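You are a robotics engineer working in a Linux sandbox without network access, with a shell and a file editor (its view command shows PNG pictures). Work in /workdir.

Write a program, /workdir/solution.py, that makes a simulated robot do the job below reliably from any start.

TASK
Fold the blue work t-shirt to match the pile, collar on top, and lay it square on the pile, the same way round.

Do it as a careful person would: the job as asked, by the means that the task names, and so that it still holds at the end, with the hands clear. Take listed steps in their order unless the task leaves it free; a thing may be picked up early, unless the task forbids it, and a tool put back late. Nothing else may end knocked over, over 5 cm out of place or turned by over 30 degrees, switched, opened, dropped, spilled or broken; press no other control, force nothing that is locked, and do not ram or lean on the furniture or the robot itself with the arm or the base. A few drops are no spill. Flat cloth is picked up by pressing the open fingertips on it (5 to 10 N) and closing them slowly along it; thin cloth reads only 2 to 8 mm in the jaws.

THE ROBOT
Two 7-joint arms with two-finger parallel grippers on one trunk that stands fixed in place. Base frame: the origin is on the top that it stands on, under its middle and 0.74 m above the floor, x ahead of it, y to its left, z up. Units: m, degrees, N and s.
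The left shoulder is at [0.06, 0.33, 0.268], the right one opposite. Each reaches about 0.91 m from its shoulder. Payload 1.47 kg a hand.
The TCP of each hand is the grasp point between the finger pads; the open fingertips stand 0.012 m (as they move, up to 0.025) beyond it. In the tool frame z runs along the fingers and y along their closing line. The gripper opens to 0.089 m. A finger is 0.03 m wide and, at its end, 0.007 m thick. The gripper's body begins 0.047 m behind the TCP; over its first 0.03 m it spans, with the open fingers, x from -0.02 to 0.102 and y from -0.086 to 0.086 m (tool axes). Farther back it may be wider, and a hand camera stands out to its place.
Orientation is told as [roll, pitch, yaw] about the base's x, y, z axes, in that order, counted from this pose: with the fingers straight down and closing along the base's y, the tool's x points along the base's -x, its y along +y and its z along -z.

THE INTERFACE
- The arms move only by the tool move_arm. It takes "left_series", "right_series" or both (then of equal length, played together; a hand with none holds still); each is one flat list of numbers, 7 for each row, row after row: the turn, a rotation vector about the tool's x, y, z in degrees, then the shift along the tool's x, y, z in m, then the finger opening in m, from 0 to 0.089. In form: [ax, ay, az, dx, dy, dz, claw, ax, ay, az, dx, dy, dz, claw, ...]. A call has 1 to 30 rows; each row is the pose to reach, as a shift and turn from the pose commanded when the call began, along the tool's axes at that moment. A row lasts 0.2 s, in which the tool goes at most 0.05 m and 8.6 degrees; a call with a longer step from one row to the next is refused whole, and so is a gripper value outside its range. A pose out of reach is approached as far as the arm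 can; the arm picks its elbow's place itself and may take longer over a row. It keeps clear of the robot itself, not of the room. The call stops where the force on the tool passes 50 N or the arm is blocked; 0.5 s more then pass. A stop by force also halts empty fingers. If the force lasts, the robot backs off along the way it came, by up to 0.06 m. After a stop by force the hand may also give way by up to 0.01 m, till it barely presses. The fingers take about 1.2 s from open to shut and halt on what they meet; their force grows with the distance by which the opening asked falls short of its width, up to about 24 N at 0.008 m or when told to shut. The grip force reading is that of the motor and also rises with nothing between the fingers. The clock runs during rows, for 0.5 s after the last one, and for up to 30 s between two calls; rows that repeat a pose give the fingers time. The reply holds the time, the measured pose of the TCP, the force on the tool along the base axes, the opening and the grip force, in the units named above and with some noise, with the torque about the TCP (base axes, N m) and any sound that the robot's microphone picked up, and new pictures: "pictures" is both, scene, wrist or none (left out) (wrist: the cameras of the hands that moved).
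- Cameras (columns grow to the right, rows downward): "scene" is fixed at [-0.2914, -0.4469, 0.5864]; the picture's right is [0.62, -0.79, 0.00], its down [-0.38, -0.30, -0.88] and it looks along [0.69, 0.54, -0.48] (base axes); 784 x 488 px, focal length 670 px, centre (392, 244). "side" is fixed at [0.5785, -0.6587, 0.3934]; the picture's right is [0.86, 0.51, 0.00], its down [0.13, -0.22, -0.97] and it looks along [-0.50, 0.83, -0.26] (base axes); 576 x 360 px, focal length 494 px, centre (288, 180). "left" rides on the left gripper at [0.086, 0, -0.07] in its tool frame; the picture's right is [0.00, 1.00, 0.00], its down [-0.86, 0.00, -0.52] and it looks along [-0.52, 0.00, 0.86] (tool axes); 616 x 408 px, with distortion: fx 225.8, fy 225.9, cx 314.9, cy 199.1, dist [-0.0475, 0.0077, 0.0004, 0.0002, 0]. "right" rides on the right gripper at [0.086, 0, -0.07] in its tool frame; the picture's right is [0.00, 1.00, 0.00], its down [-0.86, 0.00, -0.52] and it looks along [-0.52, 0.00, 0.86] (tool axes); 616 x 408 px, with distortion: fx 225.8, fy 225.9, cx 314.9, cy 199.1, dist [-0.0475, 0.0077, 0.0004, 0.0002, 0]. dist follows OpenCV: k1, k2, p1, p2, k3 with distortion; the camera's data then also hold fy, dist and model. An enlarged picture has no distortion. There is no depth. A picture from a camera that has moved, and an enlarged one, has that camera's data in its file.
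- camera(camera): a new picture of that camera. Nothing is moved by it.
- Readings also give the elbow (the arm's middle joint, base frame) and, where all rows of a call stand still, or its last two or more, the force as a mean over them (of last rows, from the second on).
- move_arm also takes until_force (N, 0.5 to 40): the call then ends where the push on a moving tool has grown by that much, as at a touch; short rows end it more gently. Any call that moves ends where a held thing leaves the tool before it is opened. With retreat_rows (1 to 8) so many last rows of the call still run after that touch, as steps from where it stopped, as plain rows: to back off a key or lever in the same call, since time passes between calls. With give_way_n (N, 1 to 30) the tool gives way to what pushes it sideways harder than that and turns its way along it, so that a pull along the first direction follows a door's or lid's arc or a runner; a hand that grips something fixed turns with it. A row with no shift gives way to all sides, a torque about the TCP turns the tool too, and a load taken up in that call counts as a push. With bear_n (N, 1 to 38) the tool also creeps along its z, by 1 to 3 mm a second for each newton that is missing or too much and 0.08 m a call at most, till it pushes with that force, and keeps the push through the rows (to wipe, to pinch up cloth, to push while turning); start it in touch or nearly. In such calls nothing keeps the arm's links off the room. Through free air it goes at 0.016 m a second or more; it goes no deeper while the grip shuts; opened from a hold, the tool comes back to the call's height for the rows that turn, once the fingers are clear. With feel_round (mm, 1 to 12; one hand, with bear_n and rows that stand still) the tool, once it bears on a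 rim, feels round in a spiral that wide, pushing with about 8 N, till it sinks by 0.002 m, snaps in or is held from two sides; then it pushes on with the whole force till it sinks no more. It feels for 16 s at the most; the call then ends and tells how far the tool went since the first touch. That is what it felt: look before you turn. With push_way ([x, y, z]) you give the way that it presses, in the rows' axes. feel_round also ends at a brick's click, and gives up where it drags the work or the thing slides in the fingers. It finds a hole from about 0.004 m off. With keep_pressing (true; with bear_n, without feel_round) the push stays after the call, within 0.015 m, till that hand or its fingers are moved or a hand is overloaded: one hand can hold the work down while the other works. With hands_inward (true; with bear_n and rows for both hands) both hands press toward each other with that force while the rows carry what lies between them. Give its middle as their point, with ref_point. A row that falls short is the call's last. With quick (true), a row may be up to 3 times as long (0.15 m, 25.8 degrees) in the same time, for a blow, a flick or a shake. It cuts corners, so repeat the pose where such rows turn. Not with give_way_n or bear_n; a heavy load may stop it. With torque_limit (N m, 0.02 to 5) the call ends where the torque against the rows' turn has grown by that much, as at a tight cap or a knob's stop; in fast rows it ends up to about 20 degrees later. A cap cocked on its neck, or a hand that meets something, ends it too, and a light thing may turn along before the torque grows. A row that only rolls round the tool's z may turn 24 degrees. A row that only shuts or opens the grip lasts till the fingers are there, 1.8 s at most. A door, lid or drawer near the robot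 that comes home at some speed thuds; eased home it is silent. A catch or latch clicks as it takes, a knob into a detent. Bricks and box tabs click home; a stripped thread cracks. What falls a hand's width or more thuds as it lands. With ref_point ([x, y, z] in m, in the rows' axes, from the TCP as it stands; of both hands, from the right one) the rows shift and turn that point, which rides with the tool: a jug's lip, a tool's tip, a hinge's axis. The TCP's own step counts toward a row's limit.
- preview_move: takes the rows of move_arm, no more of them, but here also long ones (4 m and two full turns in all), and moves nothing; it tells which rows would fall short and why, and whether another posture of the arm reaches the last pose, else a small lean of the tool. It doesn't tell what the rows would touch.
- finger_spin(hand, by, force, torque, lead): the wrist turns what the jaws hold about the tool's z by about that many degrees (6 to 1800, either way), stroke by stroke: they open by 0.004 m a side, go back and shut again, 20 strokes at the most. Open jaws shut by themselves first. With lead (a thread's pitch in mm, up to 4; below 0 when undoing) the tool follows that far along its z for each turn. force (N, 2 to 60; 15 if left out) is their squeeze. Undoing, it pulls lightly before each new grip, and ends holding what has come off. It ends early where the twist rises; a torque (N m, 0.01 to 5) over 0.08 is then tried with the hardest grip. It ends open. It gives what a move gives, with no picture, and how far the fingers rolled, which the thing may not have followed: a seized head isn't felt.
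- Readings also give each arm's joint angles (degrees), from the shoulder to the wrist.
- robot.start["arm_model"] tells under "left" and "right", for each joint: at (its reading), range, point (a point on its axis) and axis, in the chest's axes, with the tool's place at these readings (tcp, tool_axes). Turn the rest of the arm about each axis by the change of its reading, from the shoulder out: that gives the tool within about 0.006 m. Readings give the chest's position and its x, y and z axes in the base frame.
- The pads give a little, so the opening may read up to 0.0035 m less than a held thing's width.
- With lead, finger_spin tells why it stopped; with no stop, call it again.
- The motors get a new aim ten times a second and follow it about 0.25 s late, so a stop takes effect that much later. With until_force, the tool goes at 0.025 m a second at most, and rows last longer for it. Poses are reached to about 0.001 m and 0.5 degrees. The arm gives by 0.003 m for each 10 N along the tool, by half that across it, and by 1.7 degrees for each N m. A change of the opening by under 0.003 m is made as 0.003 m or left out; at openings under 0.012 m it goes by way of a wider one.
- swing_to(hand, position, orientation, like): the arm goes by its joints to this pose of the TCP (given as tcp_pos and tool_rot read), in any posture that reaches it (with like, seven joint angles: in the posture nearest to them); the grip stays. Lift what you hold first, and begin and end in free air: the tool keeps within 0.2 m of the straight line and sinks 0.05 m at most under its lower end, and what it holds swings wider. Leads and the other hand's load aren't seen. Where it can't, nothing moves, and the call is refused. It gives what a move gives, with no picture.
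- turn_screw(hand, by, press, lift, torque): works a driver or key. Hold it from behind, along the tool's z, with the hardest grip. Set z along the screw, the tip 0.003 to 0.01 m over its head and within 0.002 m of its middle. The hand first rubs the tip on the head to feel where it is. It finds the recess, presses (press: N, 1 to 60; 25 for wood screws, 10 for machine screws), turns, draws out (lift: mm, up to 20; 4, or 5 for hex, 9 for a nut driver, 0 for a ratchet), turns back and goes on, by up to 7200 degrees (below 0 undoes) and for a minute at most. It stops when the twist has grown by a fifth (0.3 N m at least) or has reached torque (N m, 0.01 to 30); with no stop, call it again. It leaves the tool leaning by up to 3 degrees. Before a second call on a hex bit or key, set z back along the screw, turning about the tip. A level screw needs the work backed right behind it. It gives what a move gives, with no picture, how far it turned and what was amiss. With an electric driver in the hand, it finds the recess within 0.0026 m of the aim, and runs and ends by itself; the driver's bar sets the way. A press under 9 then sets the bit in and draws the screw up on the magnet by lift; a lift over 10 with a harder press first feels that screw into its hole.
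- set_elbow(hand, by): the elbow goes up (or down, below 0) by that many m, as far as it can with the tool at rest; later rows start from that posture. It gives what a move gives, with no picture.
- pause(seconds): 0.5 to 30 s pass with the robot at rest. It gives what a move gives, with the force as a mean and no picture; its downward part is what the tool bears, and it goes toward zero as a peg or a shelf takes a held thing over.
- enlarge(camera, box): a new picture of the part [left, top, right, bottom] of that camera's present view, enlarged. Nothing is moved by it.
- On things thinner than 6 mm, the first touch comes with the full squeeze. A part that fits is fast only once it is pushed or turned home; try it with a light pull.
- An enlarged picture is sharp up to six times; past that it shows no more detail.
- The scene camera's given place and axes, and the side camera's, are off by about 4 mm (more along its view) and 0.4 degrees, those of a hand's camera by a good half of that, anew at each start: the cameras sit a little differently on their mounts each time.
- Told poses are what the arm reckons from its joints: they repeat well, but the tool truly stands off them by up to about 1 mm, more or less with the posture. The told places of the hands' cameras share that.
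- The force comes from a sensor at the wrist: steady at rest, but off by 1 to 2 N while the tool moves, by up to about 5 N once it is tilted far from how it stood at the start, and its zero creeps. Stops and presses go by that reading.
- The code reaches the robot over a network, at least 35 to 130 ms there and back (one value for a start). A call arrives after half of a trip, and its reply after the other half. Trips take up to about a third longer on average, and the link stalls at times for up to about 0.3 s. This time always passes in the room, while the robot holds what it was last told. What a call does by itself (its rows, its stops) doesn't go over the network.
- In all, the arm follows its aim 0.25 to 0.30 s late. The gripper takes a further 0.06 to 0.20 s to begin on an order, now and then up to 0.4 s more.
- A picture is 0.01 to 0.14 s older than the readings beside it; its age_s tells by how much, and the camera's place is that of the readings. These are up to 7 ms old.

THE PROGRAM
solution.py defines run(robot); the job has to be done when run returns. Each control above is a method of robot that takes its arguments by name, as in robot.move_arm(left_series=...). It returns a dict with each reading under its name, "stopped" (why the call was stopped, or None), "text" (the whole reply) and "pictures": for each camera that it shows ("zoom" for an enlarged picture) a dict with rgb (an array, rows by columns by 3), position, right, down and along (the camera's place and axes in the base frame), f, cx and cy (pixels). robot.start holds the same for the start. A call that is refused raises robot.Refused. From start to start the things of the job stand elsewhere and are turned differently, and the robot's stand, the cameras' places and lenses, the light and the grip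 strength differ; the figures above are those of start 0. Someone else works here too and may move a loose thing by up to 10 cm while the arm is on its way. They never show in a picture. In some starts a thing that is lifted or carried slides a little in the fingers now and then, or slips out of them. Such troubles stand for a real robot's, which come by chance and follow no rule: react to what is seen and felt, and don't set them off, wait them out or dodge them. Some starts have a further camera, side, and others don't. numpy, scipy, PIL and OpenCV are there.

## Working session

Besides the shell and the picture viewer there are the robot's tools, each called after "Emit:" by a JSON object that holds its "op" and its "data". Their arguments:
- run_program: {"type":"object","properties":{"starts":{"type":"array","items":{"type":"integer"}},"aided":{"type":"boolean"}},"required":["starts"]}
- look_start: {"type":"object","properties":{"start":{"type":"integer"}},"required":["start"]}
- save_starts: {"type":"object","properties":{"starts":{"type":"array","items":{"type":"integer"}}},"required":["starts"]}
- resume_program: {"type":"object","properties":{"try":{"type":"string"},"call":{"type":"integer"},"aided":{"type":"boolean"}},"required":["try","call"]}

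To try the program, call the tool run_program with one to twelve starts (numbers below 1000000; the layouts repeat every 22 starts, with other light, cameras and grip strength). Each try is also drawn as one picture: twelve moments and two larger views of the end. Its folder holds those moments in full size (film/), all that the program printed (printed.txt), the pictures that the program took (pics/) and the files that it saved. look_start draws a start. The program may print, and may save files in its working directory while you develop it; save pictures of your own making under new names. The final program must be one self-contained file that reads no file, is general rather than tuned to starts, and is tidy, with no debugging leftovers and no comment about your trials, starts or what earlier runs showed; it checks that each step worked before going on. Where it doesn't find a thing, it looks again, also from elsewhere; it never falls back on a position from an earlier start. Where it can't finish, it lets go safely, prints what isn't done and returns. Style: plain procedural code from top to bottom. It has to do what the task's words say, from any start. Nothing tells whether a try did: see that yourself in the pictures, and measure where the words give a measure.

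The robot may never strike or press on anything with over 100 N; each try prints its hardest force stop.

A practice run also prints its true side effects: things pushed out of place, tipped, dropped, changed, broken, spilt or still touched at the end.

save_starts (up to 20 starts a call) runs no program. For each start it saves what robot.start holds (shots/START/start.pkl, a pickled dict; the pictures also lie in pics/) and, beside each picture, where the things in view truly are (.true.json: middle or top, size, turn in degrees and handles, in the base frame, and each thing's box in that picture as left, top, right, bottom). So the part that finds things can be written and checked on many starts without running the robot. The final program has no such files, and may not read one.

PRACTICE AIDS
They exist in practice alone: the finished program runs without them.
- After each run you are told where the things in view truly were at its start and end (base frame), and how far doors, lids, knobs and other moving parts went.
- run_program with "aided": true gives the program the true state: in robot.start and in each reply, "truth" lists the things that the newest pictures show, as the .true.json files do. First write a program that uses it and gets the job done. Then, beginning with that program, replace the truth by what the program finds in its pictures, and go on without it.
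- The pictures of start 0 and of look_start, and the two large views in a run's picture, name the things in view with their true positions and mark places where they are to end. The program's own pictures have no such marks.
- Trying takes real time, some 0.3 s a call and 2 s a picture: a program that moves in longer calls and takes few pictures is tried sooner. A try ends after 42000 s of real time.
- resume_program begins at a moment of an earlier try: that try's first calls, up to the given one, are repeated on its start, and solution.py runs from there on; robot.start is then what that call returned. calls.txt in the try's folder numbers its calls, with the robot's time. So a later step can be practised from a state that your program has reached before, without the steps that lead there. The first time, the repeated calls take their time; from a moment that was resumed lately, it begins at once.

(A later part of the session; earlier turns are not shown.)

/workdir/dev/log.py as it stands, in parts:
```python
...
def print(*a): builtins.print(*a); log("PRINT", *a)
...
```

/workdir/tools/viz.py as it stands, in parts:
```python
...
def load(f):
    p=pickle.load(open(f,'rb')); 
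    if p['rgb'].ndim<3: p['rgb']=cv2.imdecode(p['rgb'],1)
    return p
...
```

```bash
cd /workdir && cat src/d_see.py
```

```text
# ---------------------------------------------------------------- seeing

# The shirts are bluer than the first of these tints, the table is less blue than the second.
BLUE, WOOD = 0.13, -0.07


def seen_at(picture, values, places, height):
    """Values over a hand's picture, read at places of that height; NaN out of view and behind the open jaws."""
    rays = np.concatenate([places, np.full(places.shape[:-1] + (1,), height)], -1) - picture["position"]
    depth = np.maximum(rays @ picture["along"], 1e-3)
    x, y = np.clip(rays @ picture["right"] / depth, -2.5, 2.5), np.clip(rays @ picture["down"] / depth, -1.5, 1.5)
    hidden = (y > 0.74) | ((y > 0.16) & (np.abs(x) > 0.3) & (np.abs(x) < 0.55 + 1.4 * y))
    k1, k2, p1, p2, k3 = picture.get("dist", [0] * 5)
    square = x * x + y * y
    scale = 1 + square * (k1 + square * (k2 + square * k3))
    column = picture["cx"] + picture["f"] * (x * scale + 2 * p1 * x * y + p2 * (square + 2 * x * x))
    row = picture["cy"] + picture.get("fy", picture["f"]) * (y * scale + p1 * (square + 2 * y * y) + 2 * p2 * x * y)
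    read = ndimage.map_coordinates(values, [row - 0.5, column - 0.5], order=1, cval=np.nan)
    return np.where(hidden, np.nan, read)


def blueness(picture, places, height):
    """The tint at some places, freed of the picture's colour cast by way of the wood, the warmest colour in view."""
    red, _, blue = np.moveaxis(picture["rgb"].astype(float), 2, 0)
    tint = (blue - red) / (blue + red + 20)
    cast = np.percentile(ndimage.uniform_filter(tint, 9), 4) + 0.235
    return seen_at(picture, tint - np.clip(cast, -0.1, 0.1), places, height)


def blend(pictures, layers, places):
    """One map from a map per picture, each counting most straight under its camera; zero where none sees."""
    weights = np.array([np.isfinite(layer) / (0.05 + ((places - picture["position"][:2]) ** 2).sum(-1)) ** 3
                        for picture, layer in zip(pictures, layers)])
    return (weights * np.nan_to_num(layers)).sum(0) / np.maximum(weights.sum(0), 1e-9)


def blue_map(pictures, places, height):
    return blend(pictures, [blueness(picture, places, height) for picture in pictures], places)


def depth_in(area):
    """How far each cell lies inside an area; below zero outside it."""
    return (ndimage.distance_transform_edt(area) - ndimage.distance_transform_edt(~area)) * CELL


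def best_rectangle(scores, size):
    """The frame of the rectangle of that size that gathers the most of a map over the grid, and its mean."""
    def best_at(angle):
        frame = np.array([0.3, 0.0, angle])
        cells = np.float32((from_frame(frame, patch) - GRID[0, 0]) / CELL)
        means = cv2.blur(cv2.remap(smooth, cells[..., 1], cells[..., 0], cv2.INTER_LINEAR), window,
                         borderType=cv2.BORDER_CONSTANT)
        return means.max(), *from_frame(frame, patch[means >= means.max() - 1e-4].mean(0)), angle

    step = 0.005
    smooth = cv2.GaussianBlur(np.float32(scores), (0, 0), 1.5)
    patch = np.stack(np.meshgrid(*[np.arange(-1.1, 1.1, step)] * 2, indexing="ij"), -1)
    window = tuple(int(side / step) // 2 * 2 + 1 for side in size[::-1])
    rough = max(best_at(angle) for angle in range(0, 180, 2))[3]
    mean, *frame = max(best_at(angle) for angle in rough + np.arange(-2, 2.1, 0.5))
    return np.array(frame), mean


def find_table(pictures):
    """The table is the rectangle across whose edges the warm colour of the wood falls off most."""
    slopes = []
    for picture in pictures:
        tint = blueness(picture, GRID, 0.0)
        slope = np.gradient(ndimage.gaussian_filter(np.where(tint > BLUE, np.nan, tint), 2), CELL)
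        slopes.append(slope / np.hypot(np.hypot(*slope), 3.0))
    outflow = sum(np.gradient(blend(pictures, [slope[axis] for slope in slopes], GRID), CELL, axis=axis)
                  for axis in (0, 1))
    frame, mean = best_rectangle(outflow, TABLE)
    return frame, mean * TABLE.prod() / (2 * TABLE.sum())


def find_space(pictures):
    """How far each cell lies inside the space for the arms: the table, the robot's place and where grainy floor shows."""
    table = outside(KNOWN["table"], TABLE, GRID)
    clear = table < 0.02
    for picture in pictures:
        light = np.log(picture["rgb"].sum(-1) + 30.0)
        grain = ndimage.median_filter(np.abs(ndimage.gaussian_laplace(light, 1.2))[::2, ::2], 7)
        grain = seen_at(picture, cv2.resize(grain, light.shape[::-1]), GRID, 0.0)
        clear |= grain > 1.25 * np.nanmedian(grain[table < 0])
    clear = ndimage.gaussian_filter(clear * 1.0, 0.015 / CELL) > 0.5
    own = np.all(np.abs(GRID) < (0.22, 0.48), -1)
    free = (table < 0) | own | (depth_in(clear) > 0.075)
    return ndimage.gaussian_filter(depth_in(free), 3)


def find_pile(pictures):
    """The pile is the blue rectangle with free edges; its frame points to the collar, away from the lettering."""
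    tint = blue_map(pictures, GRID, PILE_HEIGHT - 0.01)
    blue = ndimage.binary_fill_holes(tint > BLUE) * 1.0
    frame, _ = best_rectangle(blue - 0.9 * ndimage.gaussian_filter(blue, 0.03 / CELL), FOLDED)
    filled = blue[outside(frame, FOLDED, GRID) < 0].mean()
    inner = outside(frame, FOLDED, GRID) < -0.045
    printed = inner & (tint < 0.7 * np.median(tint[inner]))
    if printed.sum() < 50:
        return frame, 0.0
    if to_frame(frame, GRID[printed])[:, 0].mean() > 0:
        frame[2] = wrapped(frame[2] + 180)
    return frame, filled


def find_shirt(pictures, height):
    """The cells that the shirt covers: the largest blue patch on the table beside the pile, if there is one."""
    tint = blue_map(pictures, GRID, height)
    tint[(outside(KNOWN["table"], TABLE, GRID) > 0.04) | (outside(KNOWN["pile"], FOLDED, GRID) < 0.025)] = 0
    patches, count = ndimage.label(ndimage.binary_opening(tint > BLUE, iterations=2))
    areas = np.bincount(patches.ravel())[1:] * CELL ** 2
    if not count or areas.max() < 0.02:
        return None
    return ndimage.binary_fill_holes(patches == 1 + areas.argmax())


def farthest(cloth, angle):
    """The point of the shirt that lies farthest toward a bearing."""
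    points = GRID[cloth]
    reach = points @ heading(angle)
    return points[reach > reach.max() - CELL].mean(0)


def just_inside(cloth, ends):
    """Places a finger's width inside some ends of the shirt."""
    points = GRID[cloth]
    return np.array([points[np.linalg.norm(points - end, axis=1) < 0.048].mean(0) for end in ends])


def far_ends(cloth):
    """The two ends of the shirt, the way it is longest."""
    points = GRID[cloth]
    angle = max(range(0, 180, 3), key=lambda angle: np.ptp(points @ heading(angle)))
    return np.array([farthest(cloth, angle), farthest(cloth, angle + 180)])


def corners_toward(cloth, angle):
    """The shirt's corners toward a bearing: the one to the left of that way, then the other."""
    return np.array([farthest(cloth, angle + 32), farthest(cloth, angle - 32)])


def find_shoulder(cloth, angle, sign):
    """The frame between the tips of a collar that lies toward a bearing, as told by the left (1) or the right (-1)
    shoulder, and how far the outline of that shoulder is off its shape."""
    shape = np.array([(-0.017, 0.02), (-0.01, 0.05), (-0.001, 0.072), (-0.009, 0.085), (-0.015, 0.1), (-0.022, 0.12),
                      (-0.032, 0.145), (-0.043, 0.17)]) * [1, sign]
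    middle = GRID[cloth].mean(0)
    tries = np.mgrid[-0.05:0.02:0.001, -0.07:0.07:0.002, -20:21:2].reshape(3, -1).T
    tries[:, 0] += (farthest(cloth, angle) - middle) @ heading(angle)
    frames = np.c_[from_frame((*middle, angle), tries), angle + tries[:, 2]]
    misfits = np.sqrt((looked_up(depth_in(cloth), from_frame(frames[:, None], shape)) ** 2).mean(1))
    return frames[misfits.argmin()], misfits.min()


def creases(pictures, cloth, place):
    """How sharply light and shade change on the cloth about a place."""
    lights = [seen_at(picture, np.log(picture["rgb"].sum(-1) + 30.0), GRID, 0.008) for picture in pictures]
    sharpness = blend(pictures, [np.abs(ndimage.gaussian_laplace(light, 2.5)) for light in lights], GRID)
    return np.percentile(sharpness[(depth_in(cloth) > 0.016) & (np.linalg.norm(GRID - place, axis=-1) < 0.045)], 95)


def edge_along(cloth, start, angle):
    """Where the shirt ends, going from a place on it toward a bearing."""
    ray = start + np.arange(0, 0.5, 0.001)[:, None] * heading(angle)
    return ray[np.argmax(looked_up(cloth * 1.0, ray) < 0.5)]


def find_print(pictures, area, height):
    """The frame of the chest print within an area: the middle of its lettering, pointing to the yellow emblem."""
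    tint = blue_map(pictures, GRID[area], height)
    places, pale = GRID[area][tint < 0.72 * np.median(tint)], tint[tint < 0.72 * np.median(tint)]
    if len(places) < 200 or pale.min() > -0.05:
        return None
    emblem = np.median(places[pale < pale.min() / 2], 0)
    letters = places[np.linalg.norm(places - emblem, axis=1) > 0.045]
    counts = [(np.sum(np.abs((letters - emblem) @ heading(angle) + 0.058) < 0.014), angle) for angle in range(360)]
    letters = letters[np.abs((letters - emblem) @ heading(max(counts)[1]) + 0.058) < 0.02]
    if len(letters) < 100:
        return None
    across = np.linalg.svd(letters - letters.mean(0), full_matrices=False)[2][1]
    frame = np.array([*letters.mean(0), bearing(across * np.sign(across @ (emblem - letters.mean(0))))])
    frame[:2] = from_frame(frame, (0, np.percentile(to_frame(frame, letters)[:, 1], [2, 98]).mean()))
    return frame
```

```bash
cd /workdir && cat dev/x_cup.py; cat dev/log.py; ls runs | grep -E '^03[12]' | tr '\n' ' '; ls runs/038_start149 | tr '\n' ' '; ls tools
```

```text
_lay_down = lay_down
def lay_down(plan, pace=0.04):
    if DEV["step"] != "lay_on_pile": return _lay_down(plan, pace)
    pile = KNOWN["pile"]; near = pile_side(); far = 1 - near; way = heading(pile[2])
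    base = np.concatenate([plan["aims"][leg] for leg in ("apart", "apart", "lay", "away")])
    line = base[:, 0, :3] - base[:, 1, :3]; across = line[0] / np.linalg.norm(line[0])
    want = np.linalg.norm(np.subtract(*[held_point(*arm_chain(i, plan["lay"][:1, i])[2:])[0] for i in (0, 1)]))
    base[:, :, :3] -= (line @ across - want)[:, None, None] * [across / 2, -across / 2]
    signs = -np.sign(to_frame(pile, base[0])[:, 1]); cams = DEV["cams"]
    touch = to_frame(pile, base[2])[:, 0].mean(); sh = to_frame(pile, KNOWN["shoulders"][far]); ns = to_frame(pile, KNOWN["shoulders"][near])
    most = min(.19 if abs(ns[1]) < .2 else .215, max(touch, sh[0] + np.sqrt(max(.905 ** 2 - (abs(sh[1] - to_frame(pile, base[2, far])[1])) ** 2, 0))))
    def look(tag, cs):
        DEV["cams"] = cs; snap(tag); DEV["cams"] = []
    DEV["cams"] = []; home = readings("joint angles")
    V = [dict(cup=-22), dict(), dict(far=1), dict(swing=1), dict(cup=-22, swing=1), dict(cup=-22, lean=20), dict(cup=-22, lean=-20), dict(cup=-22, dip=.015), dict(cup=-22, far=1)]
    for n, v in enumerate(V):
        aims = base.copy(); guess = np.concatenate([[readings("joint angles"), home], plan["lay"], plan["away"]]); k = 0
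        high = np.interp(aims[:, :, 2].min(1) - PILE_HEIGHT, (.1, .27), (0, 1)); late = np.interp(aims[:, :, 2].min(1) - PILE_HEIGHT, (.03, .1), (0, 1))
        aims[:, :, 3] += v.get("cup", 0) * np.outer(high, signs)
        if "far" in v:
            aims[1:6, :, :2] += np.outer([most - touch] * 2 + [most - touch + .03, most - touch + .02, .015], way)[:, None]
        if "lean" in v:
            z = arm_chain(near, plan["down"][-1:, near])[3][0, :, 2]; f = heading(plan["aims"]["down"][-1][near, 3]); inward = np.sign(f @ (plan["aims"]["down"][-1][far] - plan["aims"]["down"][-1][near])[:2])
            aims[:, near, 4] = np.degrees(np.arctan2(z[:2] @ f, -z[2])) + inward * v["lean"] * late; aims[:, near, 8] = 8
        if "dip" in v: aims[:, near, 2] += v["dip"] * late
        if "swing" in v:
            aims[1:3, :, :2] += (.15 - touch) * way
            aims[2, :, 2] -= .018
            pump = np.repeat(aims[1:2], 5, 0); pump[:, :, :2] -= np.outer([.017, .045, .045, .017, 0], way)[:, None]
            aims = np.insert(aims, 2, pump, 0); guess = np.insert(guess, 2, [home] * 5, 0); k = 5
        cost, run = solve(aims, guess, 25, np.arange(len(aims))[:, None] > 0)
        clash = crowding(as_followed(run), 0); T = [arm_chain(i, run[:, i]) for i in (0, 1)]
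        outs = [np.degrees(np.arctan2(T[i][3][[1, 6 + k], :2, 2] @ heading(pile[2] + 90) * signs[i], -T[i][3][[1, 6 + k], 2, 2])).round() for i in (near, far)]
        short = shortfall(run[1:7 + k])
        log(" CUP", n, v, "cost %.0f clash %.1f short %.3f" % (cost, clash, short), "twist", [round(wrapped(bearing(T[i][3][2 + k, :2, 1]) - bearing(aimed_axes(base[2, i])[:2, 1])) * signs[i]) for i in (near, far)],
            "touch", to_frame(pile, np.array([held_point(*T[i][2:])[2 + k] for i in (near, far)]))[:, 0], "out", *outs)
        if clash > 1 or short > .004: continue
        follow(run[1:2], .02); call("pause", seconds=.7); look("c%dhang" % n, [HANDS[near]])
        t = KNOWN["reply"]["time"]; rows = len(rows_through(run[2:7 + k], .049 if k else pace, 8.2)["left_series"]) / 7
        follow(run[2:7 + k], .049 if k else pace); log(" CUP rows", rows, "took %.1f" % (KNOWN["reply"]["time"] - t)); look("c%dlaid" % n, list(HANDS))
        if n == len(V) - 1: plan.update(lay=run[7 + k:-1], away=run[-1:])
        else: follow(np.concatenate([run[2 + k:6 + k][::-1], run[1:2]]), .035)
    DEV["cams"] = cams
    _lay_down(plan, pace)


# ================= development wrapper
import builtins, pickle, time, traceback
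DEV = {"n": 0, "calls": 0, "step": ""}
np.set_printoptions(linewidth=200, suppress=True, precision=3)

def log(*a):
    with open("log.txt", "a") as f:
        builtins.print("[%d %.0f]" % (DEV["calls"], KNOWN["reply"]["time"]), *a, file=f)

def keep(p, name, truth=None):
    DEV["n"] += 1
    q = dict(p); q["truth"] = truth; q["rgb"] = cv2.imencode(".png", p["rgb"])[1]
    q["known"] = {k: KNOWN.get(k) for k in ("table", "pile")}
    pickle.dump(q, open("s%03d_%s_%s.pkl" % (DEV["n"], DEV["step"], name), "wb"))

_call = call
def call(control, **a):
    try:
        r = _call(control, **a)
    except Exception as e:
        DEV["calls"] += 1
        log("REFUSED", control, a.get("hand"), np.round(a.get("like", 0)), str(e)[:300]); raise
    DEV["calls"] += 1
    if r.get("stopped"): log("  stop", r["stopped"][:60]) if "until_force" in a else log("STOPPED", control, r["stopped"], *readings("joint angles").round())
    for k in r:
        if "reach" in k or "short" in k: log("  !!", control, k, str(r[k])[:400])
        if "sound" in k and r[k]: log("  sound", r[k])
    if control in ("camera", "enlarge"):
        for k, p in r["pictures"].items():
            keep(p, DEV.get("tag", "") + k + ("T" if p["position"][2] > 0.53 and k in HANDS and KNOWN["jaws"] > .08 else ""), r.get("truth"))
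    return r

def snap(tag):
    DEV["tag"] = tag + "_"
    for c in DEV["cams"]: call("camera", camera=c)
    DEV["tag"] = ""

def wrap(name, before=None, after=None):
    f = globals()[name]
    def g(*a, **k):
        if before: before(*a, **k)
        t = time.process_time(); r = f(*a, **k); DEV["dt"] = time.process_time() - t
        if after: after(r, *a, **k)
        return r
    g.__name__ = name; g.__doc__ = f.__doc__
    globals()[name] = g

def _tips(): return np.array([p + FINGERTIP * R[:, 2] for p, R in map(pose_now, (0, 1))])

def _out():
    t = _tips(); return np.array([np.degrees(np.arctan2(-pose_now(i)[1][:2, 2] @ heading(bearing(t[i] - t[1 - i])), -pose_now(i)[1][2, 2])) for i in (0, 1)]).round()

def _followed(r, postures, *a, **k):
    if not len(postures): return
    want = np.array([arm_chain(i, postures[-1:, i])[2][0] for i in (0, 1)])
    log(" at", *_tips(), "err", np.linalg.norm(_tips() - want, axis=1), "dq", np.abs(readings("joint angles") - postures[-1]).max(1).round(), "out", _out(), "w", readings("gripper_width") * 1000, "F", np.linalg.norm(readings("ft_force"), axis=1).round())
    if KNOWN["jaws"] < 0.01 and 0.21 < _tips()[0, 2] < 0.36: snap("z%02d" % (100 * _tips()[0, 2]))
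wrap("follow", after=_followed)
wrap("pinch", after=lambda r, *a, **k: log(" pinched", *_tips(), readings("gripper_width") * 1000))
wrap("ranked", after=lambda r, routes, tries, keep=4: keep > 2 and log(" plans", len(routes), "%.1fs" % DEV["dt"], [round(p['cost']) for p in r], "price %.0f" % r[0]['price'], r[0]['hem'], r[0]['aims'].get('away',[np.zeros((2,3))])[0][:,:2].ravel()))
for _n in ("find_table", "find_pile", "find_print", "just_inside", "corners_toward", "find_shoulder", "creases", "shortfall"):
    wrap(_n, after=lambda r, *a, _n=_n, **k: log(" ", _n, str(r).replace("\n", "")))

def zoom(cam, centre, size, tag):
    p = _call("camera", camera=cam)["pictures"][cam]; DEV["calls"] += 1
    r = np.array(centre) - p["position"]; d = r @ p["along"]
    x, y = r @ p["right"] / d, r @ p["down"] / d; k = p.get("dist", [0, 0]); q = x * x + y * y; s = 1 + q * (k[0] + q * k[1])
    u, v, h = p["cx"] + p["f"] * x * s, p["cy"] + p["f"] * y * s, p["f"] * size / d; H, W = p["rgb"].shape[:2]
    box = [int(max(u - h, 0)), int(max(v - h, 0)), int(min(u + h, W)), int(min(v + h, H))]
    if d > 0 and box[2] - box[0] > 30 and box[3] - box[1] > 30:
        DEV["tag"] = tag + cam + "_"; call("enlarge", camera=cam, box=box); DEV["tag"] = ""

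def _packed(r, *a):
    if DEV["step"] == "check_pile":
        for cam in list(HANDS) + DEV["cams"]: zoom(cam, [*KNOWN["pile"][:2], .07], .27, "pack")
wrap("view_of_pile", after=_packed)
wrap("way_up", after=lambda r, *a, **k: crowding(as_followed(r), 0.4) > 0.3 and log("  way crowded", round(crowding(as_followed(r), 0.4), 1), round(crowding(as_followed(r), 0), 1)))
def _lean(): return np.array([np.degrees(np.arccos(-pose_now(i)[1][2, 2])) for i in (0, 1)]).round()
def _spread(): return np.linalg.norm(np.subtract(*[held_point(p + FINGERTIP * R[:, 2], R) for p, R in map(pose_now, (0, 1))]))
def _taut(r, plan):
    log(" taut %.3f -> %.3f" % (DEV["slack"], _spread()), "lean", _lean(), "w", readings("gripper_width") * 1000, "dF", np.linalg.norm(readings("ft_force") - DEV["F"], axis=1).round(1)); snap("z%02d" % (100 * _tips()[0, 2]))
wrap("draw_taut", lambda p: DEV.update(slack=_spread(), F=readings("ft_force")), _taut)

def _enter(n):
    def f(*a, **k):
        DEV["step"] = n
        log("==", n, a, "wall %d" % (time.time() - DEV["t0"]))
        pickle.dump(({k: v for k, v in KNOWN.items() if k not in ("robot", "reply", "space", "plan")}, np.float16(KNOWN["space"]), a), open("known_%d.pk" % DEV["calls"], "wb"))
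    return f
for _n in [n for n in ("survey", "open_hem", "lay_flat", "fold_sides", "lay_on_pile", "check_pile", "recover") if n in globals()]:
    wrap(_n, _enter(_n), lambda r, *a, _n=_n, **k: log("   ->", _n, r))

def print(*a): builtins.print(*a); log("PRINT", *a)
_run = run
def run(robot):
    DEV["t0"] = time.time()
    DEV["cams"] = [c for c in ("scene", "side") if c in robot.start["pictures"]] or ["scene"]
    KNOWN["reply"] = robot.start
    try:
        globals().get("experiment", _run)(robot)
    except Exception:
        log(traceback.format_exc())
    log("END wall %d" % (time.time() - DEV["t0"]))
031_start34 031_start36 031_start41 031_start42 031_start74 031_start76 032_start115 032_start134 032_start62 032_start89 032_start91 032_start94 calls.txt film film.png known_0.pk known_109.pk known_12.pk known_34.pk known_56.pk known_80.pk log.txt pics printed.txt s001_survey_leftT.pkl s002_survey_rightT.pkl s003_survey_leftT.pkl s004_survey_rightT.pkl s005_survey_leftT.pkl s006_open_hem_leftT.pkl s007_open_hem_rightT.pkl s008_open_hem_left.pkl s009_open_hem_right.pkl s010_open_hem_z55_scene.pkl s011_open_hem_z55_side.pkl s012_lay_flat_leftT.pkl s013_lay_flat_rightT.pkl s014_lay_flat_left.pkl s015_lay_flat_right.pkl s016_lay_flat_z68_scene.pkl s017_lay_flat_z68_side.pkl s018_fold_sides_leftT.pkl s019_fold_sides_rightT.pkl s020_fold_sides_left.pkl s021_fold_sides_right.pkl s022_fold_sides_z50_scene.pkl s023_fold_sides_z50_side.pkl s024_fold_sides_z25_scene.pkl s025_fold_sides_z25_side.pkl s026_lay_on_pile_leftT.pkl s027_lay_on_pile_leftT.pkl s028_lay_on_pile_rightT.pkl s029_lay_on_pile_left.pkl s030_lay_on_pile_right.pkl s031_lay_on_pile_z42_scene.pkl s032_lay_on_pile_z42_side.pkl s033_lay_on_pile_z27_scene.pkl s034_lay_on_pile_z27_side.pkl s035_check_pile_leftT.pkl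 s036_check_pile_packleft_zoom.pkl s037_check_pile_packright_zoom.pkl s038_check_pile_packscene_zoom.pkl s039_check_pile_packside_zoom.pkl solution.py begins.py
build.sh
cache.py
cal.py
cal2.py
costs.py
cuffs.py
cupn.py
cups.py
draw.py
fake.py
fake4.py
firsts.py
flare.py
flats.py
hangs.py
lands.py
last.sh
lat.py
leans.py
logs.sh
mids.py
necks.py
off.py
orth.py
ov.py
p1.py
p2dir.py
p3from1.py
p4.py
p4brief.py
p4each.py
p4plan.py
packs.py
piles.py
places3.py
plantest.py
replan.py
resume.py
sheet.py
strips.py
sub.py
t1.py
t2.py
t3.py
t4.py
t5.py
tints.py
tops.py
trace.py
viz.py
```

```bash
cd /workdir && tail -32 runs/038_start149/log.txt | cut -c1-260; tail -32 runs/038_start153/log.txt | cut -c1-260
```

```text
[78 220]  at [0.511 0.373 0.017] [ 0.512 -0.204  0.018] err [0.002 0.003] dq [4. 1.] out [-2.  2.] w [5.2 3.6] F [2. 2.]
[80 222]  at [0.514 0.374 0.117] [ 0.514 -0.201  0.117] err [0.001 0.   ] dq [3. 1.] out [-1.  0.] w [35.2 34.8] F [1. 1.]
[80 222]    -> fold_sides None
[80 222] == lay_on_pile () wall 3137
[81 226]  at [0.379 0.239 0.524] [ 0.38  -0.24   0.525] err [0.001 0.   ] dq [1. 1.] out [-0. -0.] w [88.8 88.8] F [1. 0.]
[84 237]  at [0.257 0.579 0.491] [ 0.381 -0.24   0.526] err [0.001 0.001] dq [0. 3.] out [-4. -1.] w [88.8 88.8] F [1. 1.]
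[85 237]   find_print [0.179 0.567 4.572]
[85 237]   find_print [0.179 0.567 4.572]
[85 237]   find_print [0.179 0.567 4.572]
[86 242]  at [0.38  0.24  0.524] [ 0.38  -0.24   0.525] err [0.001 0.001] dq [1. 0.] out [-0. -0.] w [88.8 88.8] F [0. 0.]
[90 245]   find_print [  0.41    0.009 -91.268]
[90 245]  plans 2 40.1s [35, 35, 35, 35] price 0 -175.42773170259704 [0.096 0.629 0.109 0.471]
[93 287]  at [0.471 0.115 0.133] [0.335 0.118 0.138] err [0.001 0.001] dq [2. 2.] out [ 6. 48.] w [88.8 88.8] F [0. 0.]
[94 287]   !! preview_move every row is in reach 
[94 287]   shortfall 0.0
[97 289]  at [0.47  0.117 0.011] [0.334 0.119 0.017] err [0.    0.001] dq [1. 3.] out [10. 44.] w [69.6 70. ] F [0. 1.]
[98 294]  pinched [0.471 0.116 0.007] [0.345 0.123 0.015] [7.6 7.6]
[99 296]  at [0.469 0.117 0.198] [0.335 0.117 0.202] err [0.005 0.008] dq [1. 4.] out [ 6. 44.] w [7.2 6.8] F [1. 1.]
[100 301]  at [0.433 0.628 0.421] [0.445 0.501 0.411] err [0.003 0.001] dq [1. 4.] out [-1. 80.] w [6.8 6.4] F [1. 0.]
[101 305]  taut 0.140 -> 0.159 lean [ 1. 81.] w [6.8 6.4] dF [1.1 1.7]
[104 309]  at [0.322 0.636 0.276] [0.336 0.489 0.273] err [0.    0.001] dq [0. 1.] out [-3. 44.] w [6.8 6.4] F [2. 1.]
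[107 313]  at [0.096 0.628 0.086] [0.12  0.48  0.097] err [0.001 0.001] dq [0. 2.] out [ 2. 39.] w [6.8 6.4] F [1. 1.]
[109 316]  at [0.097 0.63  0.184] [0.111 0.484 0.199] err [0.001 0.001] dq [0. 3.] out [ 4. 37.] w [34.8 35.2] F [0. 1.]
[109 316]    -> lay_on_pile None
[109 316] == check_pile () wall 4368
[110 323]  at [0.382 0.241 0.524] [ 0.378 -0.24   0.525] err [0.003 0.002] dq [3. 2.] out [ 0. -0.] w [88.8 88.4] F [1. 0.]
[113 332]  at [0.255 0.578 0.489] [ 0.381 -0.24   0.525] err [0.001 0.001] dq [0. 2.] out [-4. -1.] w [88.8 88.4] F [1. 1.]
[123 338]  at [0.38  0.242 0.525] [ 0.381 -0.239  0.525] err [0.002 0.001] dq [2. 0.] out [-0. -1.] w [88.8 88.4] F [1. 0.]
[123 338]   find_print [0.182 0.568 6.516]
[123 338] PRINT Not done: the shirt does not lie square on the pile; it hangs over by 0.028 m, and its print is 0.003 m and 2 degrees off.
[123 338]    -> check_pile None
[123 338] END wall 4391
[77 218]  at [0.31  0.326 0.25 ] [ 0.607 -0.185  0.255] err [0.001 0.002] dq [1. 0.] out [-54.  -1.] w [3.7 4.1] F [3. 4.]
[80 221]  at [0.101 0.199 0.018] [ 0.392 -0.309  0.018] err [0.001 0.002] dq [1. 0.] out [-19.   5.] w [3.7 4.1] F [1. 1.]
[82 224]  at [0.101 0.197 0.112] [ 0.395 -0.308  0.116] err [0.001 0.   ] dq [1. 0.] out [-23.   2.] w [34.7 35.4] F [1. 0.]
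[82 224]    -> fold_sides None
[82 224] == lay_on_pile () wall 3034
[83 230]  at [0.382 0.239 0.526] [ 0.381 -0.24   0.525] err [0.001 0.001] dq [1. 0.] out [-1. -0.] w [88.7 88.7] F [1. 0.]
[86 238]  at [0.381 0.241 0.525] [ 0.487 -0.432  0.489] err [0.001 0.001] dq [1. 3.] out [ 1. -7.] w [88.7 88.7] F [1. 0.]
[87 238]   find_print [   0.601   -0.406 -147.245]
[87 238]   find_print [   0.601   -0.406 -147.245]
[87 238]   find_print [   0.601   -0.406 -147.245]
[88 242]  at [0.38  0.24  0.526] [ 0.38  -0.239  0.526] err [0.001 0.001] dq [0. 2.] out [-1.  0.] w [88.7 88.7] F [0. 0.]
[92 244]   find_print [  0.303   0.075 118.604]
[92 244]  plans 2 35.1s [26, 42, 47, 47] price 0 32.75472563083295 [ 0.63  -0.307  0.704 -0.421]
[95 284]  at [0.402 0.007 0.14 ] [ 0.304 -0.047  0.128] err [0.001 0.   ] dq [2. 2.] out [47. 10.] w [88.7 88.7] F [1. 0.]
[96 284]   !! preview_move every row is in reach 
[96 284]   shortfall 0.0
[99 287]  at [0.401 0.009 0.018] [ 0.303 -0.05   0.011] err [0.001 0.001] dq [0. 4.] out [47.  8.] w [70. 70.] F [1. 0.]
[100 292]  pinched [0.394 0.002 0.015] [ 0.305 -0.048  0.006] [8.2 7.5]
[101 294]  at [0.399 0.007 0.205] [ 0.299 -0.052  0.195] err [0.007 0.004] dq [2. 7.] out [51. -7.] w [7.1 7.1] F [1. 1.]
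[102 300]  at [ 0.336 -0.521  0.423] [ 0.395 -0.608  0.416] err [0.001 0.002] dq [4. 8.] out [66.  2.] w [6.8 6.8] F [0. 1.]
[103 304]  taut 0.118 -> 0.137 lean [67. 14.] w [6.8 6.8] dF [1.6 1.8]
[106 308]  at [ 0.434 -0.446  0.28 ] [ 0.503 -0.548  0.272] err [0.    0.002] dq [3. 4.] out [46.  3.] w [6.8 6.8] F [1. 1.]
[109 313]  at [ 0.636 -0.316  0.095] [ 0.703 -0.421  0.084] err [0.001 0.001] dq [2. 2.] out [46. -1.] w [6.8 6.8] F [2. 1.]
[111 316]  at [ 0.638 -0.318  0.194] [ 0.705 -0.42   0.188] err [0.001 0.001] dq [2. 3.] out [49. -2.] w [34.7 34.7] F [1. 0.]
[111 316]    -> lay_on_pile None
[111 316] == check_pile () wall 4256
[112 322]  at [0.384 0.241 0.526] [ 0.382 -0.239  0.527] err [0.004 0.001] dq [1. 3.] out [-0. -2.] w [88.7 88.7] F [0. 1.]
[115 332]  at [0.381 0.241 0.524] [ 0.486 -0.432  0.491] err [0.001 0.001] dq [1. 2.] out [ 1. -7.] w [88.7 88.7] F [1. 0.]
[125 337]  at [0.38  0.24  0.526] [ 0.379 -0.24   0.525] err [0.001 0.001] dq [0. 0.] out [-1. -0.] w [88.7 88.7] F [1. 0.]
[125 337]   find_print [   0.597   -0.4   -150.54 ]
[125 337]    -> check_pile None
[125 337] END wall 4283
```

```bash
cd /workdir && cat tools/cups.py tools/cupn.py tools/off.py tools/viz.py; ls runs/032_start115 | grep laid | head -4; ls runs/031_start41 | grep -E 'laid|hang' | head -20
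```

```text
# in-hand views of each landing, in the pile's frame
exec(open('/workdir/tools/off.py').read())
ims=[]; S=270; which=int(sys.argv[2])
def raw(p,U,h):
    u,v=viz.project(p,np.concatenate([U,np.full(U.shape[:-1]+(1,),h)],-1)); return cv2.remap(p['rgb'],np.float32(u-.5),np.float32(v-.5),cv2.INTER_AREA)
for d in sorted(sum([glob.glob('runs/'+p) for p in sys.argv[1].split(',')],[])):
    F=[viz.load(f) for f in glob.glob(d+'/s*pack*t_zoom.pkl')]; pile=F[0]['known']['pile']; F.sort(key=lambda p:np.linalg.norm(p['position'][:2]-pile[:2]))
    hand=HANDS[(pile[1]<0)^which]; fs=sorted(glob.glob(d+f'/s*laid_{hand}.pkl')); row=[]
    for f,p in [(f,viz.load(f)) for f in fs]+[('_end_',F[0])]:
        res=.42/S; L=np.stack(np.meshgrid(np.arange(S)*-res+.23,np.arange(S)*-res+.21,indexing='ij'),-1)
        im=np.uint8(255*(raw(p,from_frame(pile,L),.072)/255)**.75).copy(); px=lambda q:np.int32((np.array([.23,.21])-q)/res)[::-1]
        cv2.rectangle(im,px((.18,.14)),px((-.18,-.14)),(255,0,0),1)
        for t in p['truth'] or []:
            if t['name'].startswith('blue'):
                for k,Q in enumerate(t['own_corners']+[t['neck']]): q=px(to_frame(pile,Q)); cv2.circle(im,q,2,(255,0,0),-1); cv2.putText(im,'0123N'[k],q+[3,0],0,.4,(255,0,0),1)
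        row.append(viz.label(im,d.split('start')[1]+' '+f.split('_')[-2]))
    ims+=row+[np.zeros((1,1,3),np.uint8)]*(10-len(row))
viz.tile(ims,5,'view/a.jpg')
# truth at each in-hand landing
exec(open('/workdir/tools/off.py').read())
for d in sorted(sum([glob.glob('runs/'+p) for p in sys.argv[1].split(',')],[])):
    print(d); seen=set(); line=''
    for f in sorted(glob.glob(d+'/s*_c[0-9]*.pkl')):
        p=pickle.load(open(f,'rb')); F=p['known']['pile']; tag=f.split('_')[-2]
        for t in p['truth'] or []:
            if t['name'].startswith('blue') and tag not in seen:
                seen.add(tag); g=lambda q:np.round(to_frame(F,np.array(q))*1000).astype(int)
                C=sorted(sorted(map(g,t['corners']),key=lambda c:-c[0])[:2],key=lambda c:-c[1]); Y=[g(c)[1] for c in t['corners']]
                if 'hang' in tag: line=f"  {tag[:2]} hang N {g(t['neck'])} C {g(t['centre'])[1]} y {max(Y)} {min(Y)}".ljust(44)
                else: print(line,'| N',g(t['neck']),'C',g(t['centre'])[1],'sh',*C,'w',C[0][1]-C[1][1],'mid',(C[0][1]+C[1][1])//2,'hem',g(t['own_corners'][0]),g(t['own_corners'][1]))
import sys,time,pickle,os,glob; sys.path.insert(0,'/workdir/tools')
os.environ['OPENBLAS_NUM_THREADS']='1'; os.environ['OMP_NUM_THREADS']='1'
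import viz
exec(''.join(open(f).read() for f in sorted(glob.glob('/workdir/src/*.py'))))
np.set_printoptions(linewidth=200,suppress=True,precision=3)
class _R:
    class Refused(Exception): pass
def start(s=0):
    r=_R(); r.start=pickle.load(open(f'/workdir/shots/{s%22}/start.pkl','rb')); begin(r)
def pics(d,pat): return [viz.load(f) for f in sorted(glob.glob(f'/workdir/runs/{d}/{pat}.pkl'))]
def surveyed(d):
    start(int(d.split('start')[1])); P=pics(d,'s00[1-4]_survey*')
    KNOWN['table']=find_table(P)[0]; KNOWN['space']=find_space(P); KNOWN['pile']=find_pile(P)[0]; return P
import pickle, numpy as np, cv2, glob
def load(f):
    p=pickle.load(open(f,'rb')); 
    if p['rgb'].ndim<3: p['rgb']=cv2.imdecode(p['rgb'],1)
    return p
def project(p,P):
    d=np.asarray(P)-p['position']; z=d@p['along']; x=(d@p['right'])/np.maximum(z,1e-6); y=(d@p['down'])/np.maximum(z,1e-6)
    bad=(z<=0.01)|(x*x+y*y>4)
    if 'dist' in p:
        k1,k2,p1,p2,k3=p['dist']; r=np.minimum(x*x+y*y,9); g=1+k1*r+k2*r*r+k3*r**3
        x,y=x*g+2*p1*x*y+p2*(r+2*x*x), y*g+p1*(r+2*y*y)+2*p2*x*y
    u=p['cx']+p['f']*x; v=p['cy']+p.get('fy',p['f'])*y
    return np.where(bad,-1e4,u),np.where(bad,-1e4,v)
def ortho(p,x0=-0.45,x1=1.0,y0=-0.9,y1=0.9,res=0.004,z=0.0,grid=0.1):
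    X,Y=np.meshgrid(np.arange(x1,x0,-res),np.arange(y1,y0,-res),indexing='ij')
    u,v=project(p,np.stack([X,Y,np.full_like(X,z)],-1))
    im=cv2.remap(p['rgb'],(u-.5).astype('f4'),(v-.5).astype('f4'),cv2.INTER_CUBIC)
    if grid:
        for x in np.arange(np.ceil(x0/grid)*grid,x1,grid):
            for y in np.arange(np.ceil(y0/grid)*grid,y1,grid):
                cv2.circle(im,(int(round((y1-y)/res)),int(round((x1-x)/res))),2 if abs(x)<1e-6 or abs(y)<1e-6 else 1,(255,0,0),-1)
    return im
def tile(ims,n,f):
    h=max(i.shape[0] for i in ims); w=max(i.shape[1] for i in ims)
    ims=[np.pad(i,((0,h-i.shape[0]),(0,w-i.shape[1]),(0,0))) for i in ims]
    while len(ims)%n: ims.append(np.zeros_like(ims[0]))
    cv2.imwrite(f,np.vstack([np.hstack(ims[i:i+n]) for i in range(0,len(ims),n)])[...,::-1],[1,92])
def label(im,t):
    im=np.ascontiguousarray(im); cv2.putText(im,str(t),(5,20),0,.6,(0,0,0),4); cv2.putText(im,str(t),(5,20),0,.6,(255,255,0),1); return im
def marks(p,im=None,s=1):
    im=p['rgb'].copy() if im is None else im
    for t in p.get('truth') or []:
        if t['name'].startswith('blue'):
            for k,P in enumerate(t['own_corners']+[t['neck']]):
                u,v=project(p,np.array(P)); c=(int(u*s),int(v*s))
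                cv2.circle(im,c,3,(255,0,0),-1); cv2.putText(im,'0123N'[k],(c[0]+4,c[1]),0,.5,(255,0,0),1)
    return im
s034_lay_on_pile_c0laid_left.pkl
s035_lay_on_pile_c0laid_right.pkl
s037_lay_on_pile_c1laid_left.pkl
s038_lay_on_pile_c1laid_right.pkl
s035_lay_on_pile_c0hang_left.pkl
s036_lay_on_pile_c0hang_right.pkl
s037_lay_on_pile_c0hang_scene.pkl
s038_lay_on_pile_c0hang_side.pkl
s039_lay_on_pile_c0laid_left.pkl
s040_lay_on_pile_c0laid_right.pkl
s041_lay_on_pile_c1hang_left.pkl
s042_lay_on_pile_c1hang_right.pkl
s043_lay_on_pile_c1hang_scene.pkl
s044_lay_on_pile_c1hang_side.pkl
s045_lay_on_pile_c1laid_left.pkl
s046_lay_on_pile_c1laid_right.pkl
s047_lay_on_pile_c2hang_left.pkl
s048_lay_on_pile_c2hang_right.pkl
s049_lay_on_pile_c2hang_scene.pkl
s050_lay_on_pile_c2hang_side.pkl
s051_lay_on_pile_c2laid_left.pkl
s052_lay_on_pile_c2laid_right.pkl
s053_lay_on_pile_c3hang_left.pkl
s054_lay_on_pile_c3hang_right.pkl
```

```bash
cd /workdir && python3 tools/cupn.py '031*' | cut -c1-150; python3 tools/cups.py '031_start41,031_start42,031_start74' 0
```

```text
runs/031_start34
  c0 hang N [217  17] C 7 y 122 -125         | N [192  15] C -3 sh [194 123] [ 197 -127] w 250 mid -2 hem [165  87] [158 -41]
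  c1 hang N [216  17] C 9 y 153 -129         | N [194   8] C -1 sh [200 127] [ 192 -134] w 261 mid -4 hem [179 117] [163 -42]
  c2 hang N [223  16] C 10 y 145 -115        | N [194   1] C -1 sh [196 140] [ 191 -139] w 279 mid 0 hem [182  99] [154 -42]
  c3 hang N [206   8] C 4 y 145 -132         | N [192   5] C -2 sh [193 135] [ 193 -139] w 274 mid -2 hem [187  95] [167 -47]
  c4 hang N [193   9] C 5 y 125 -129         | N [189 -11] C -5 sh [196 131] [ 193 -134] w 265 mid -2 hem [193  87] [162 -54]
  c5 hang N [203   4] C 5 y 140 -131         | N [191   4] C -2 sh [193 139] [ 191 -136] w 275 mid 1 hem [190  95] [167 -50]
runs/031_start36
  c0 hang N [200  14] C 19 y 170 -133        | N [197   7] C 12 sh [160 171] [ 206 -123] w 294 mid 24 hem [140 137] [ 87 -20]
  c1 hang N [194   7] C 18 y 161 -114        | N [197   0] C 14 sh [176 168] [ 200 -119] w 287 mid 24 hem [137 144] [ 81 -13]
  c2 hang N [199  26] C 25 y 193 -130        | N [197  22] C 17 sh [135 172] [ 210 -108] w 280 mid 32 hem [ 84 145] [106 -15]
  c3 hang N [194  17] C 18 y 161 -117        | N [197  17] C 16 sh [161 184] [ 202 -113] w 297 mid 35 hem [130 146] [ 90 -15]
  c4 hang N [205   4] C 17 y 173 -126        | N [195   7] C 12 sh [166 172] [ 201 -120] w 292 mid 26 hem [128 141] [100 -18]
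  c5 hang N [187   4] C 18 y 163 -116        | N [196   6] C 17 sh [165 182] [ 207 -111] w 293 mid 35 hem [140 142] [108 -17]
runs/031_start41
  c0 hang N [167  20] C 16 y 134 -114        | N [191  11] C 3 sh [182 113] [ 195 -109] w 222 mid 2 hem [159  94] [167 -49]
  c1 hang N [207  27] C 22 y 146 -114        | N [192   7] C 5 sh [197 111] [ 194 -114] w 225 mid -2 hem [160 112] [177 -47]
  c2 hang N [217  25] C 18 y 131 -118        | N [192  13] C 7 sh [189 123] [ 197 -111] w 234 mid 6 hem [160 117] [174 -46]
  c3 hang N [204  23] C 21 y 142 -118        | N [191  17] C 7 sh [180 121] [ 204 -100] w 221 mid 10 hem [167 105] [176 -40]
  c4 hang N [193  18] C 17 y 132 -118        | N [186  21] C 2 sh [192 100] [ 197 -102] w 202 mid -1 hem [169  80] [173 -50]
  c5 hang N [201  24] C 23 y 148 -121        | N [189  10] C 4 sh [182 118] [ 193 -113] w 231 mid 2 hem [169 102] [177 -55]
runs/031_start42
  c0 hang N [206  -8] C 11 y 129 -131        | N [192 -14] C 8 sh [191 113] [ 193 -128] w 241 mid -8 hem [147  77] [164 -56]
  c1 hang N [215  -8] C 17 y 146 -116        | N [192 -16] C 14 sh [197 115] [209 -88] w 203 mid 13 hem [151 100] [145 -42]
  c2 hang N [217   7] C 20 y 159 -115        | N [195   3] C 8 sh [183 135] [ 198 -117] w 252 mid 9 hem [145 102] [168 -65]
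  c3 hang N [202   4] C 18 y 150 -116        | N [196 -16] C 12 sh [198 113] [ 180 -106] w 219 mid 3 hem [149 106] [164 -45]
  c4 hang N [215  -5] C 15 y 138 -114        | N [195 -14] C 6 sh [192 115] [ 197 -115] w 230 mid 0 hem [155  84] [169 -63]
  c5 hang N [206  -1] C 16 y 146 -116        | N [196 -12] C 14 sh [195 118] [ 181 -112] w 230 mid 3 hem [151 104] [170 -45]
runs/031_start74
  c0 hang N [202  28] C 22 y 162 -103        | N [199  13] C 14 sh [205 132] [ 191 -116] w 248 mid 8 hem [158 109] [103  -4]
  c1 hang N [205  15] C 20 y 158 -109        | N [197   6] C 18 sh [190 149] [ 188 -110] w 259 mid 19 hem [169 135] [100  -4]
  c2 hang N [212  16] C 21 y 179 -123        | N [198  12] C 12 sh [169 156] [ 189 -117] w 273 mid 19 hem [159 113] [134 -13]
  c3 hang N [192  16] C 19 y 159 -110        | N [197   3] C 15 sh [180 157] [ 183 -113] w 270 mid 22 hem [168 127] [105  -3]
  c4 hang N [210   5] C 16 y 168 -121        | N [196   7] C 15 sh [175 153] [ 181 -121] w 274 mid 16 hem [161 116] [118 -10]
  c5 hang N [193  13] C 19 y 161 -112        | N [197   6] C 17 sh [174 160] [ 187 -111] w 271 mid 24 hem [166 122] [102  -4]
runs/031_start76
  c0 hang N [221   0] C -8 y 133 -123        | N [202   0] C -12 sh [197 109] [ 186 -143] w 252 mid -17 hem [133  14] [135 -98]
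  c1 hang N [191  -7] C -9 y 123 -145        | N [199  -7] C -11 sh [205 122] [ 182 -156] w 278 mid -17 hem [154  27] [147 -97]
  c2 hang N [217   5] C -6 y 126 -141        | N [199  -8] C -8 sh [203 124] [ 186 -148] w 272 mid -12 hem [147  11] [135 -82]
  c3 hang N [184  -1] C -7 y 129 -150        | N [198  -5] C -9 sh [200 133] [ 192 -143] w 276 mid -5 hem [157  33] [152 -94]
  c4 hang N [195   6] C -7 y 131 -149        | N [201   5] C -9 sh [200 124] [ 189 -135] w 259 mid -6 hem [146  22] [148 -84]
  c5 hang N [177   0] C -6 y 129 -148        | N [197  -3] C -9 sh [204 136] [ 195 -142] w 278 mid -3 hem [159  33] [152 -94]
```

View /workdir/view/a.jpg

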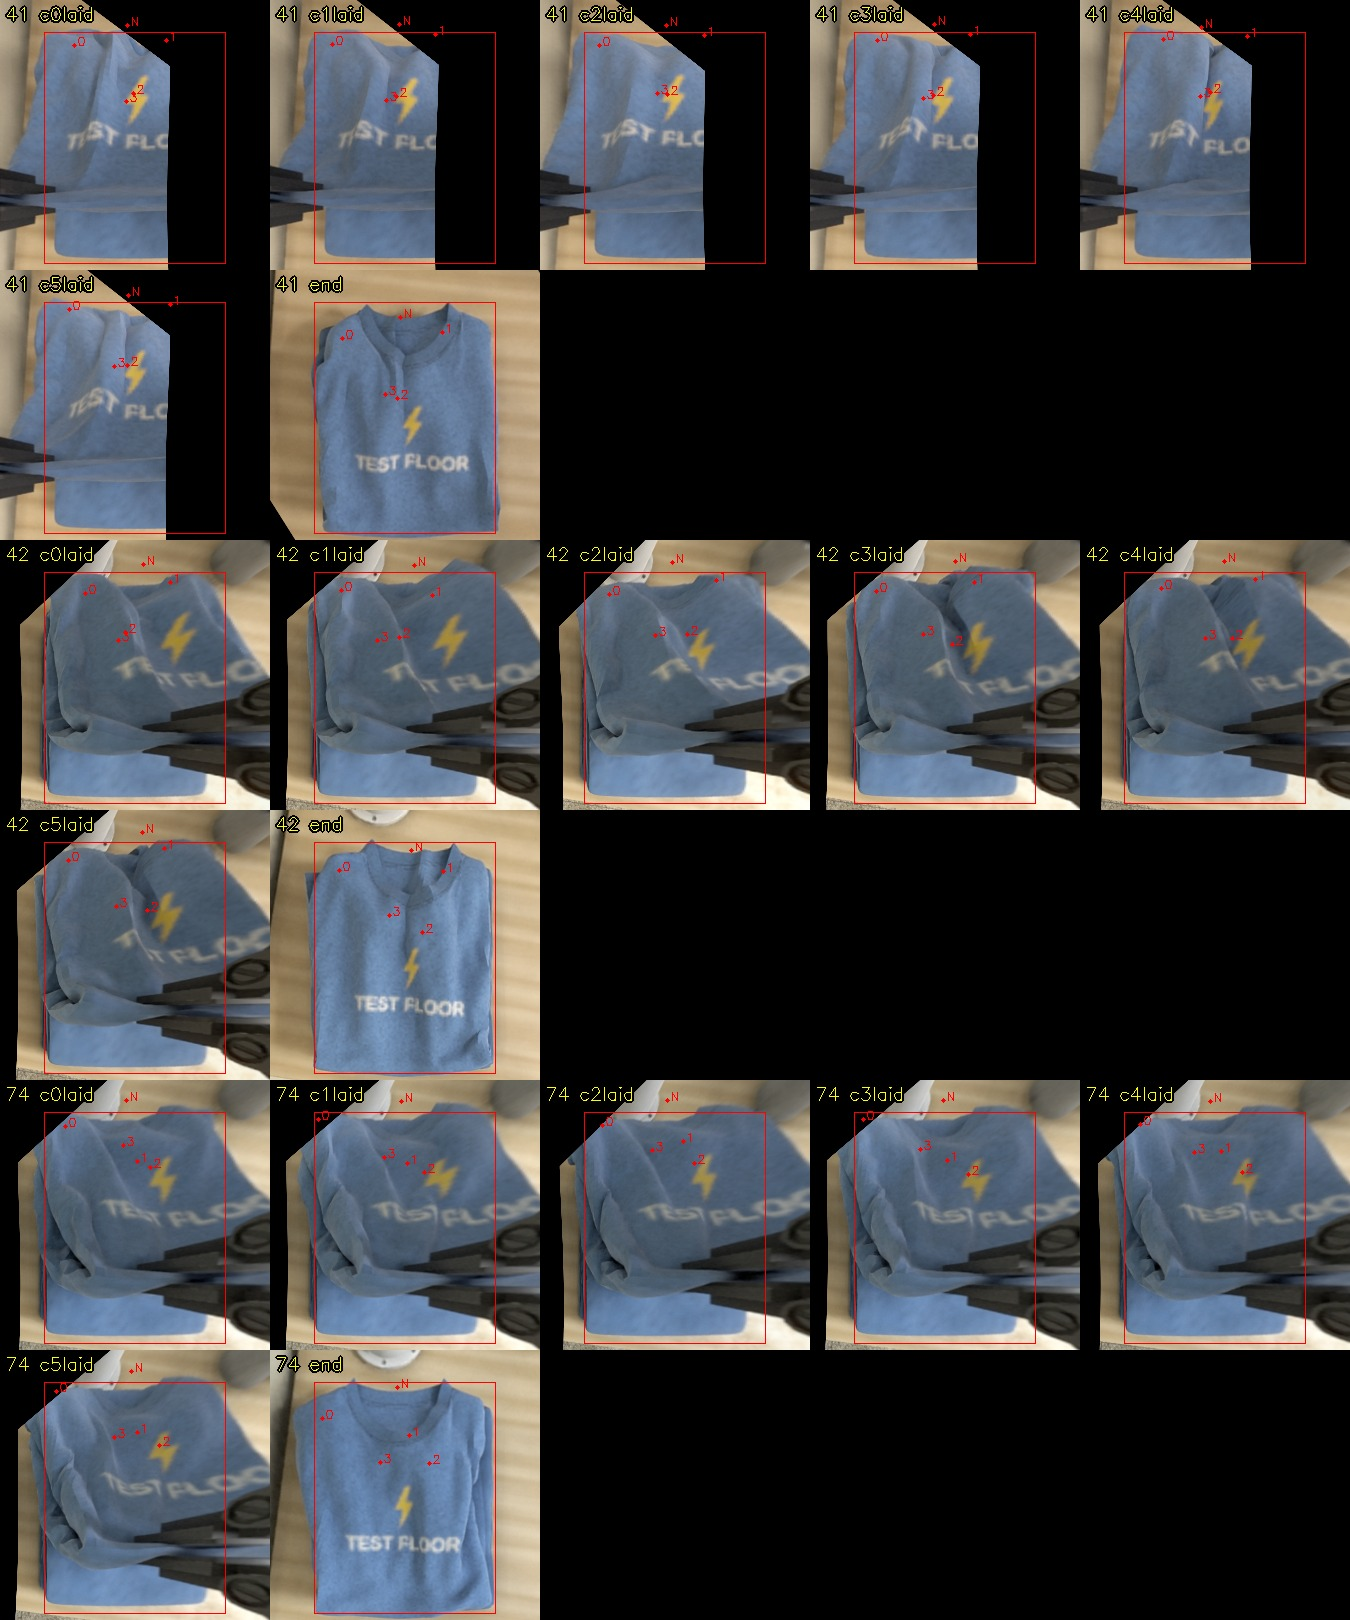

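```bash
cd /workdir && cat tools/lat.py; python3 - <<'E'
import pickle,glob
for d in ('149','153'):
    p=pickle.load(open(sorted(glob.glob(f'runs/038_start{d}/s*check_pile_*T.pkl'))[-1],'rb'))
    for t in p['truth']: print({k:v for k,v in t.items() if k!='box'})
E
```

```text
# sideways places in P4 (mm, + = near side): hands at hang and at the end, height difference, neck and centre
exec(open('/workdir/tools/off.py').read())
num=lambda s:np.array(re.findall(r'-?\d+\.?\d*',s),float)
for d in sorted(sum([glob.glob('runs/'+a) for a in sys.argv[1].split(',')],[])):
    L=open(d+'/log.txt').read()
    if '== check_pile' not in L: continue
    L=L[L.rindex('== lay_on_pile'):L.index('== check_pile')]; fs=sorted(glob.glob(d+'/s*check_pile*'))
    p=pickle.load(open(fs[0],'rb')); F=p['known']['pile']; t=[t for t in p['truth'] if t['name'].startswith('blue')][0]
    a,b=L.split(' taut '); hang=num(re.findall(r'  at ([^\n]*?) err',a)[-1]).reshape(2,3); A=[num(x).reshape(2,3) for x in re.findall(r'  at ([^\n]*?) err',b)]
    o=np.argsort(-to_frame(F,hang)[:,1]); g=lambda h:np.int32(1000*np.c_[to_frame(F,h),h[:,2]][o]).ravel()
    print(d[5:].replace('start',''),'lean',num(re.search(r'lean (\[.*?\])',b).group(1))[o],'hang',g(hang),'z27',g(A[0]),'end',g(A[-2]),'N',np.int32(1000*to_frame(F,t['neck'])),'C',np.int32(1000*to_frame(F,t['centre'])))
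{'name': 'blue work t-shirt', 'centre': [0.241, 0.558, 0.073], 'corners': [[0.074, 0.69, 0.087], [0.094, 0.418, 0.078], [0.423, 0.437, 0.085], [0.389, 0.726, 0.072]], 'top_z': 0.099, 'own_corners': [[0.358, 0.661, 0.064], [0.366, 0.521, 0.073], [0.348, 0.552, 0.073], [0.332, 0.561, 0.076]], 'lies_open': 0.3, 'neck': [0.425, 0.573, 0.061]}
{'name': 'blue work t-shirt', 'centre': [0.549, -0.435, 0.073], 'corners': [[0.618, -0.24, 0.074], [0.339, -0.377, 0.069], [0.488, -0.637, 0.072], [0.748, -0.464, 0.081]], 'top_z': 0.1, 'own_corners': [[0.465, -0.584, 0.066], [0.392, -0.472, 0.068], [0.484, -0.493, 0.074], [0.464, -0.474, 0.085]], 'lies_open': 0.28, 'neck': [0.393, -0.514, 0.061]}
```

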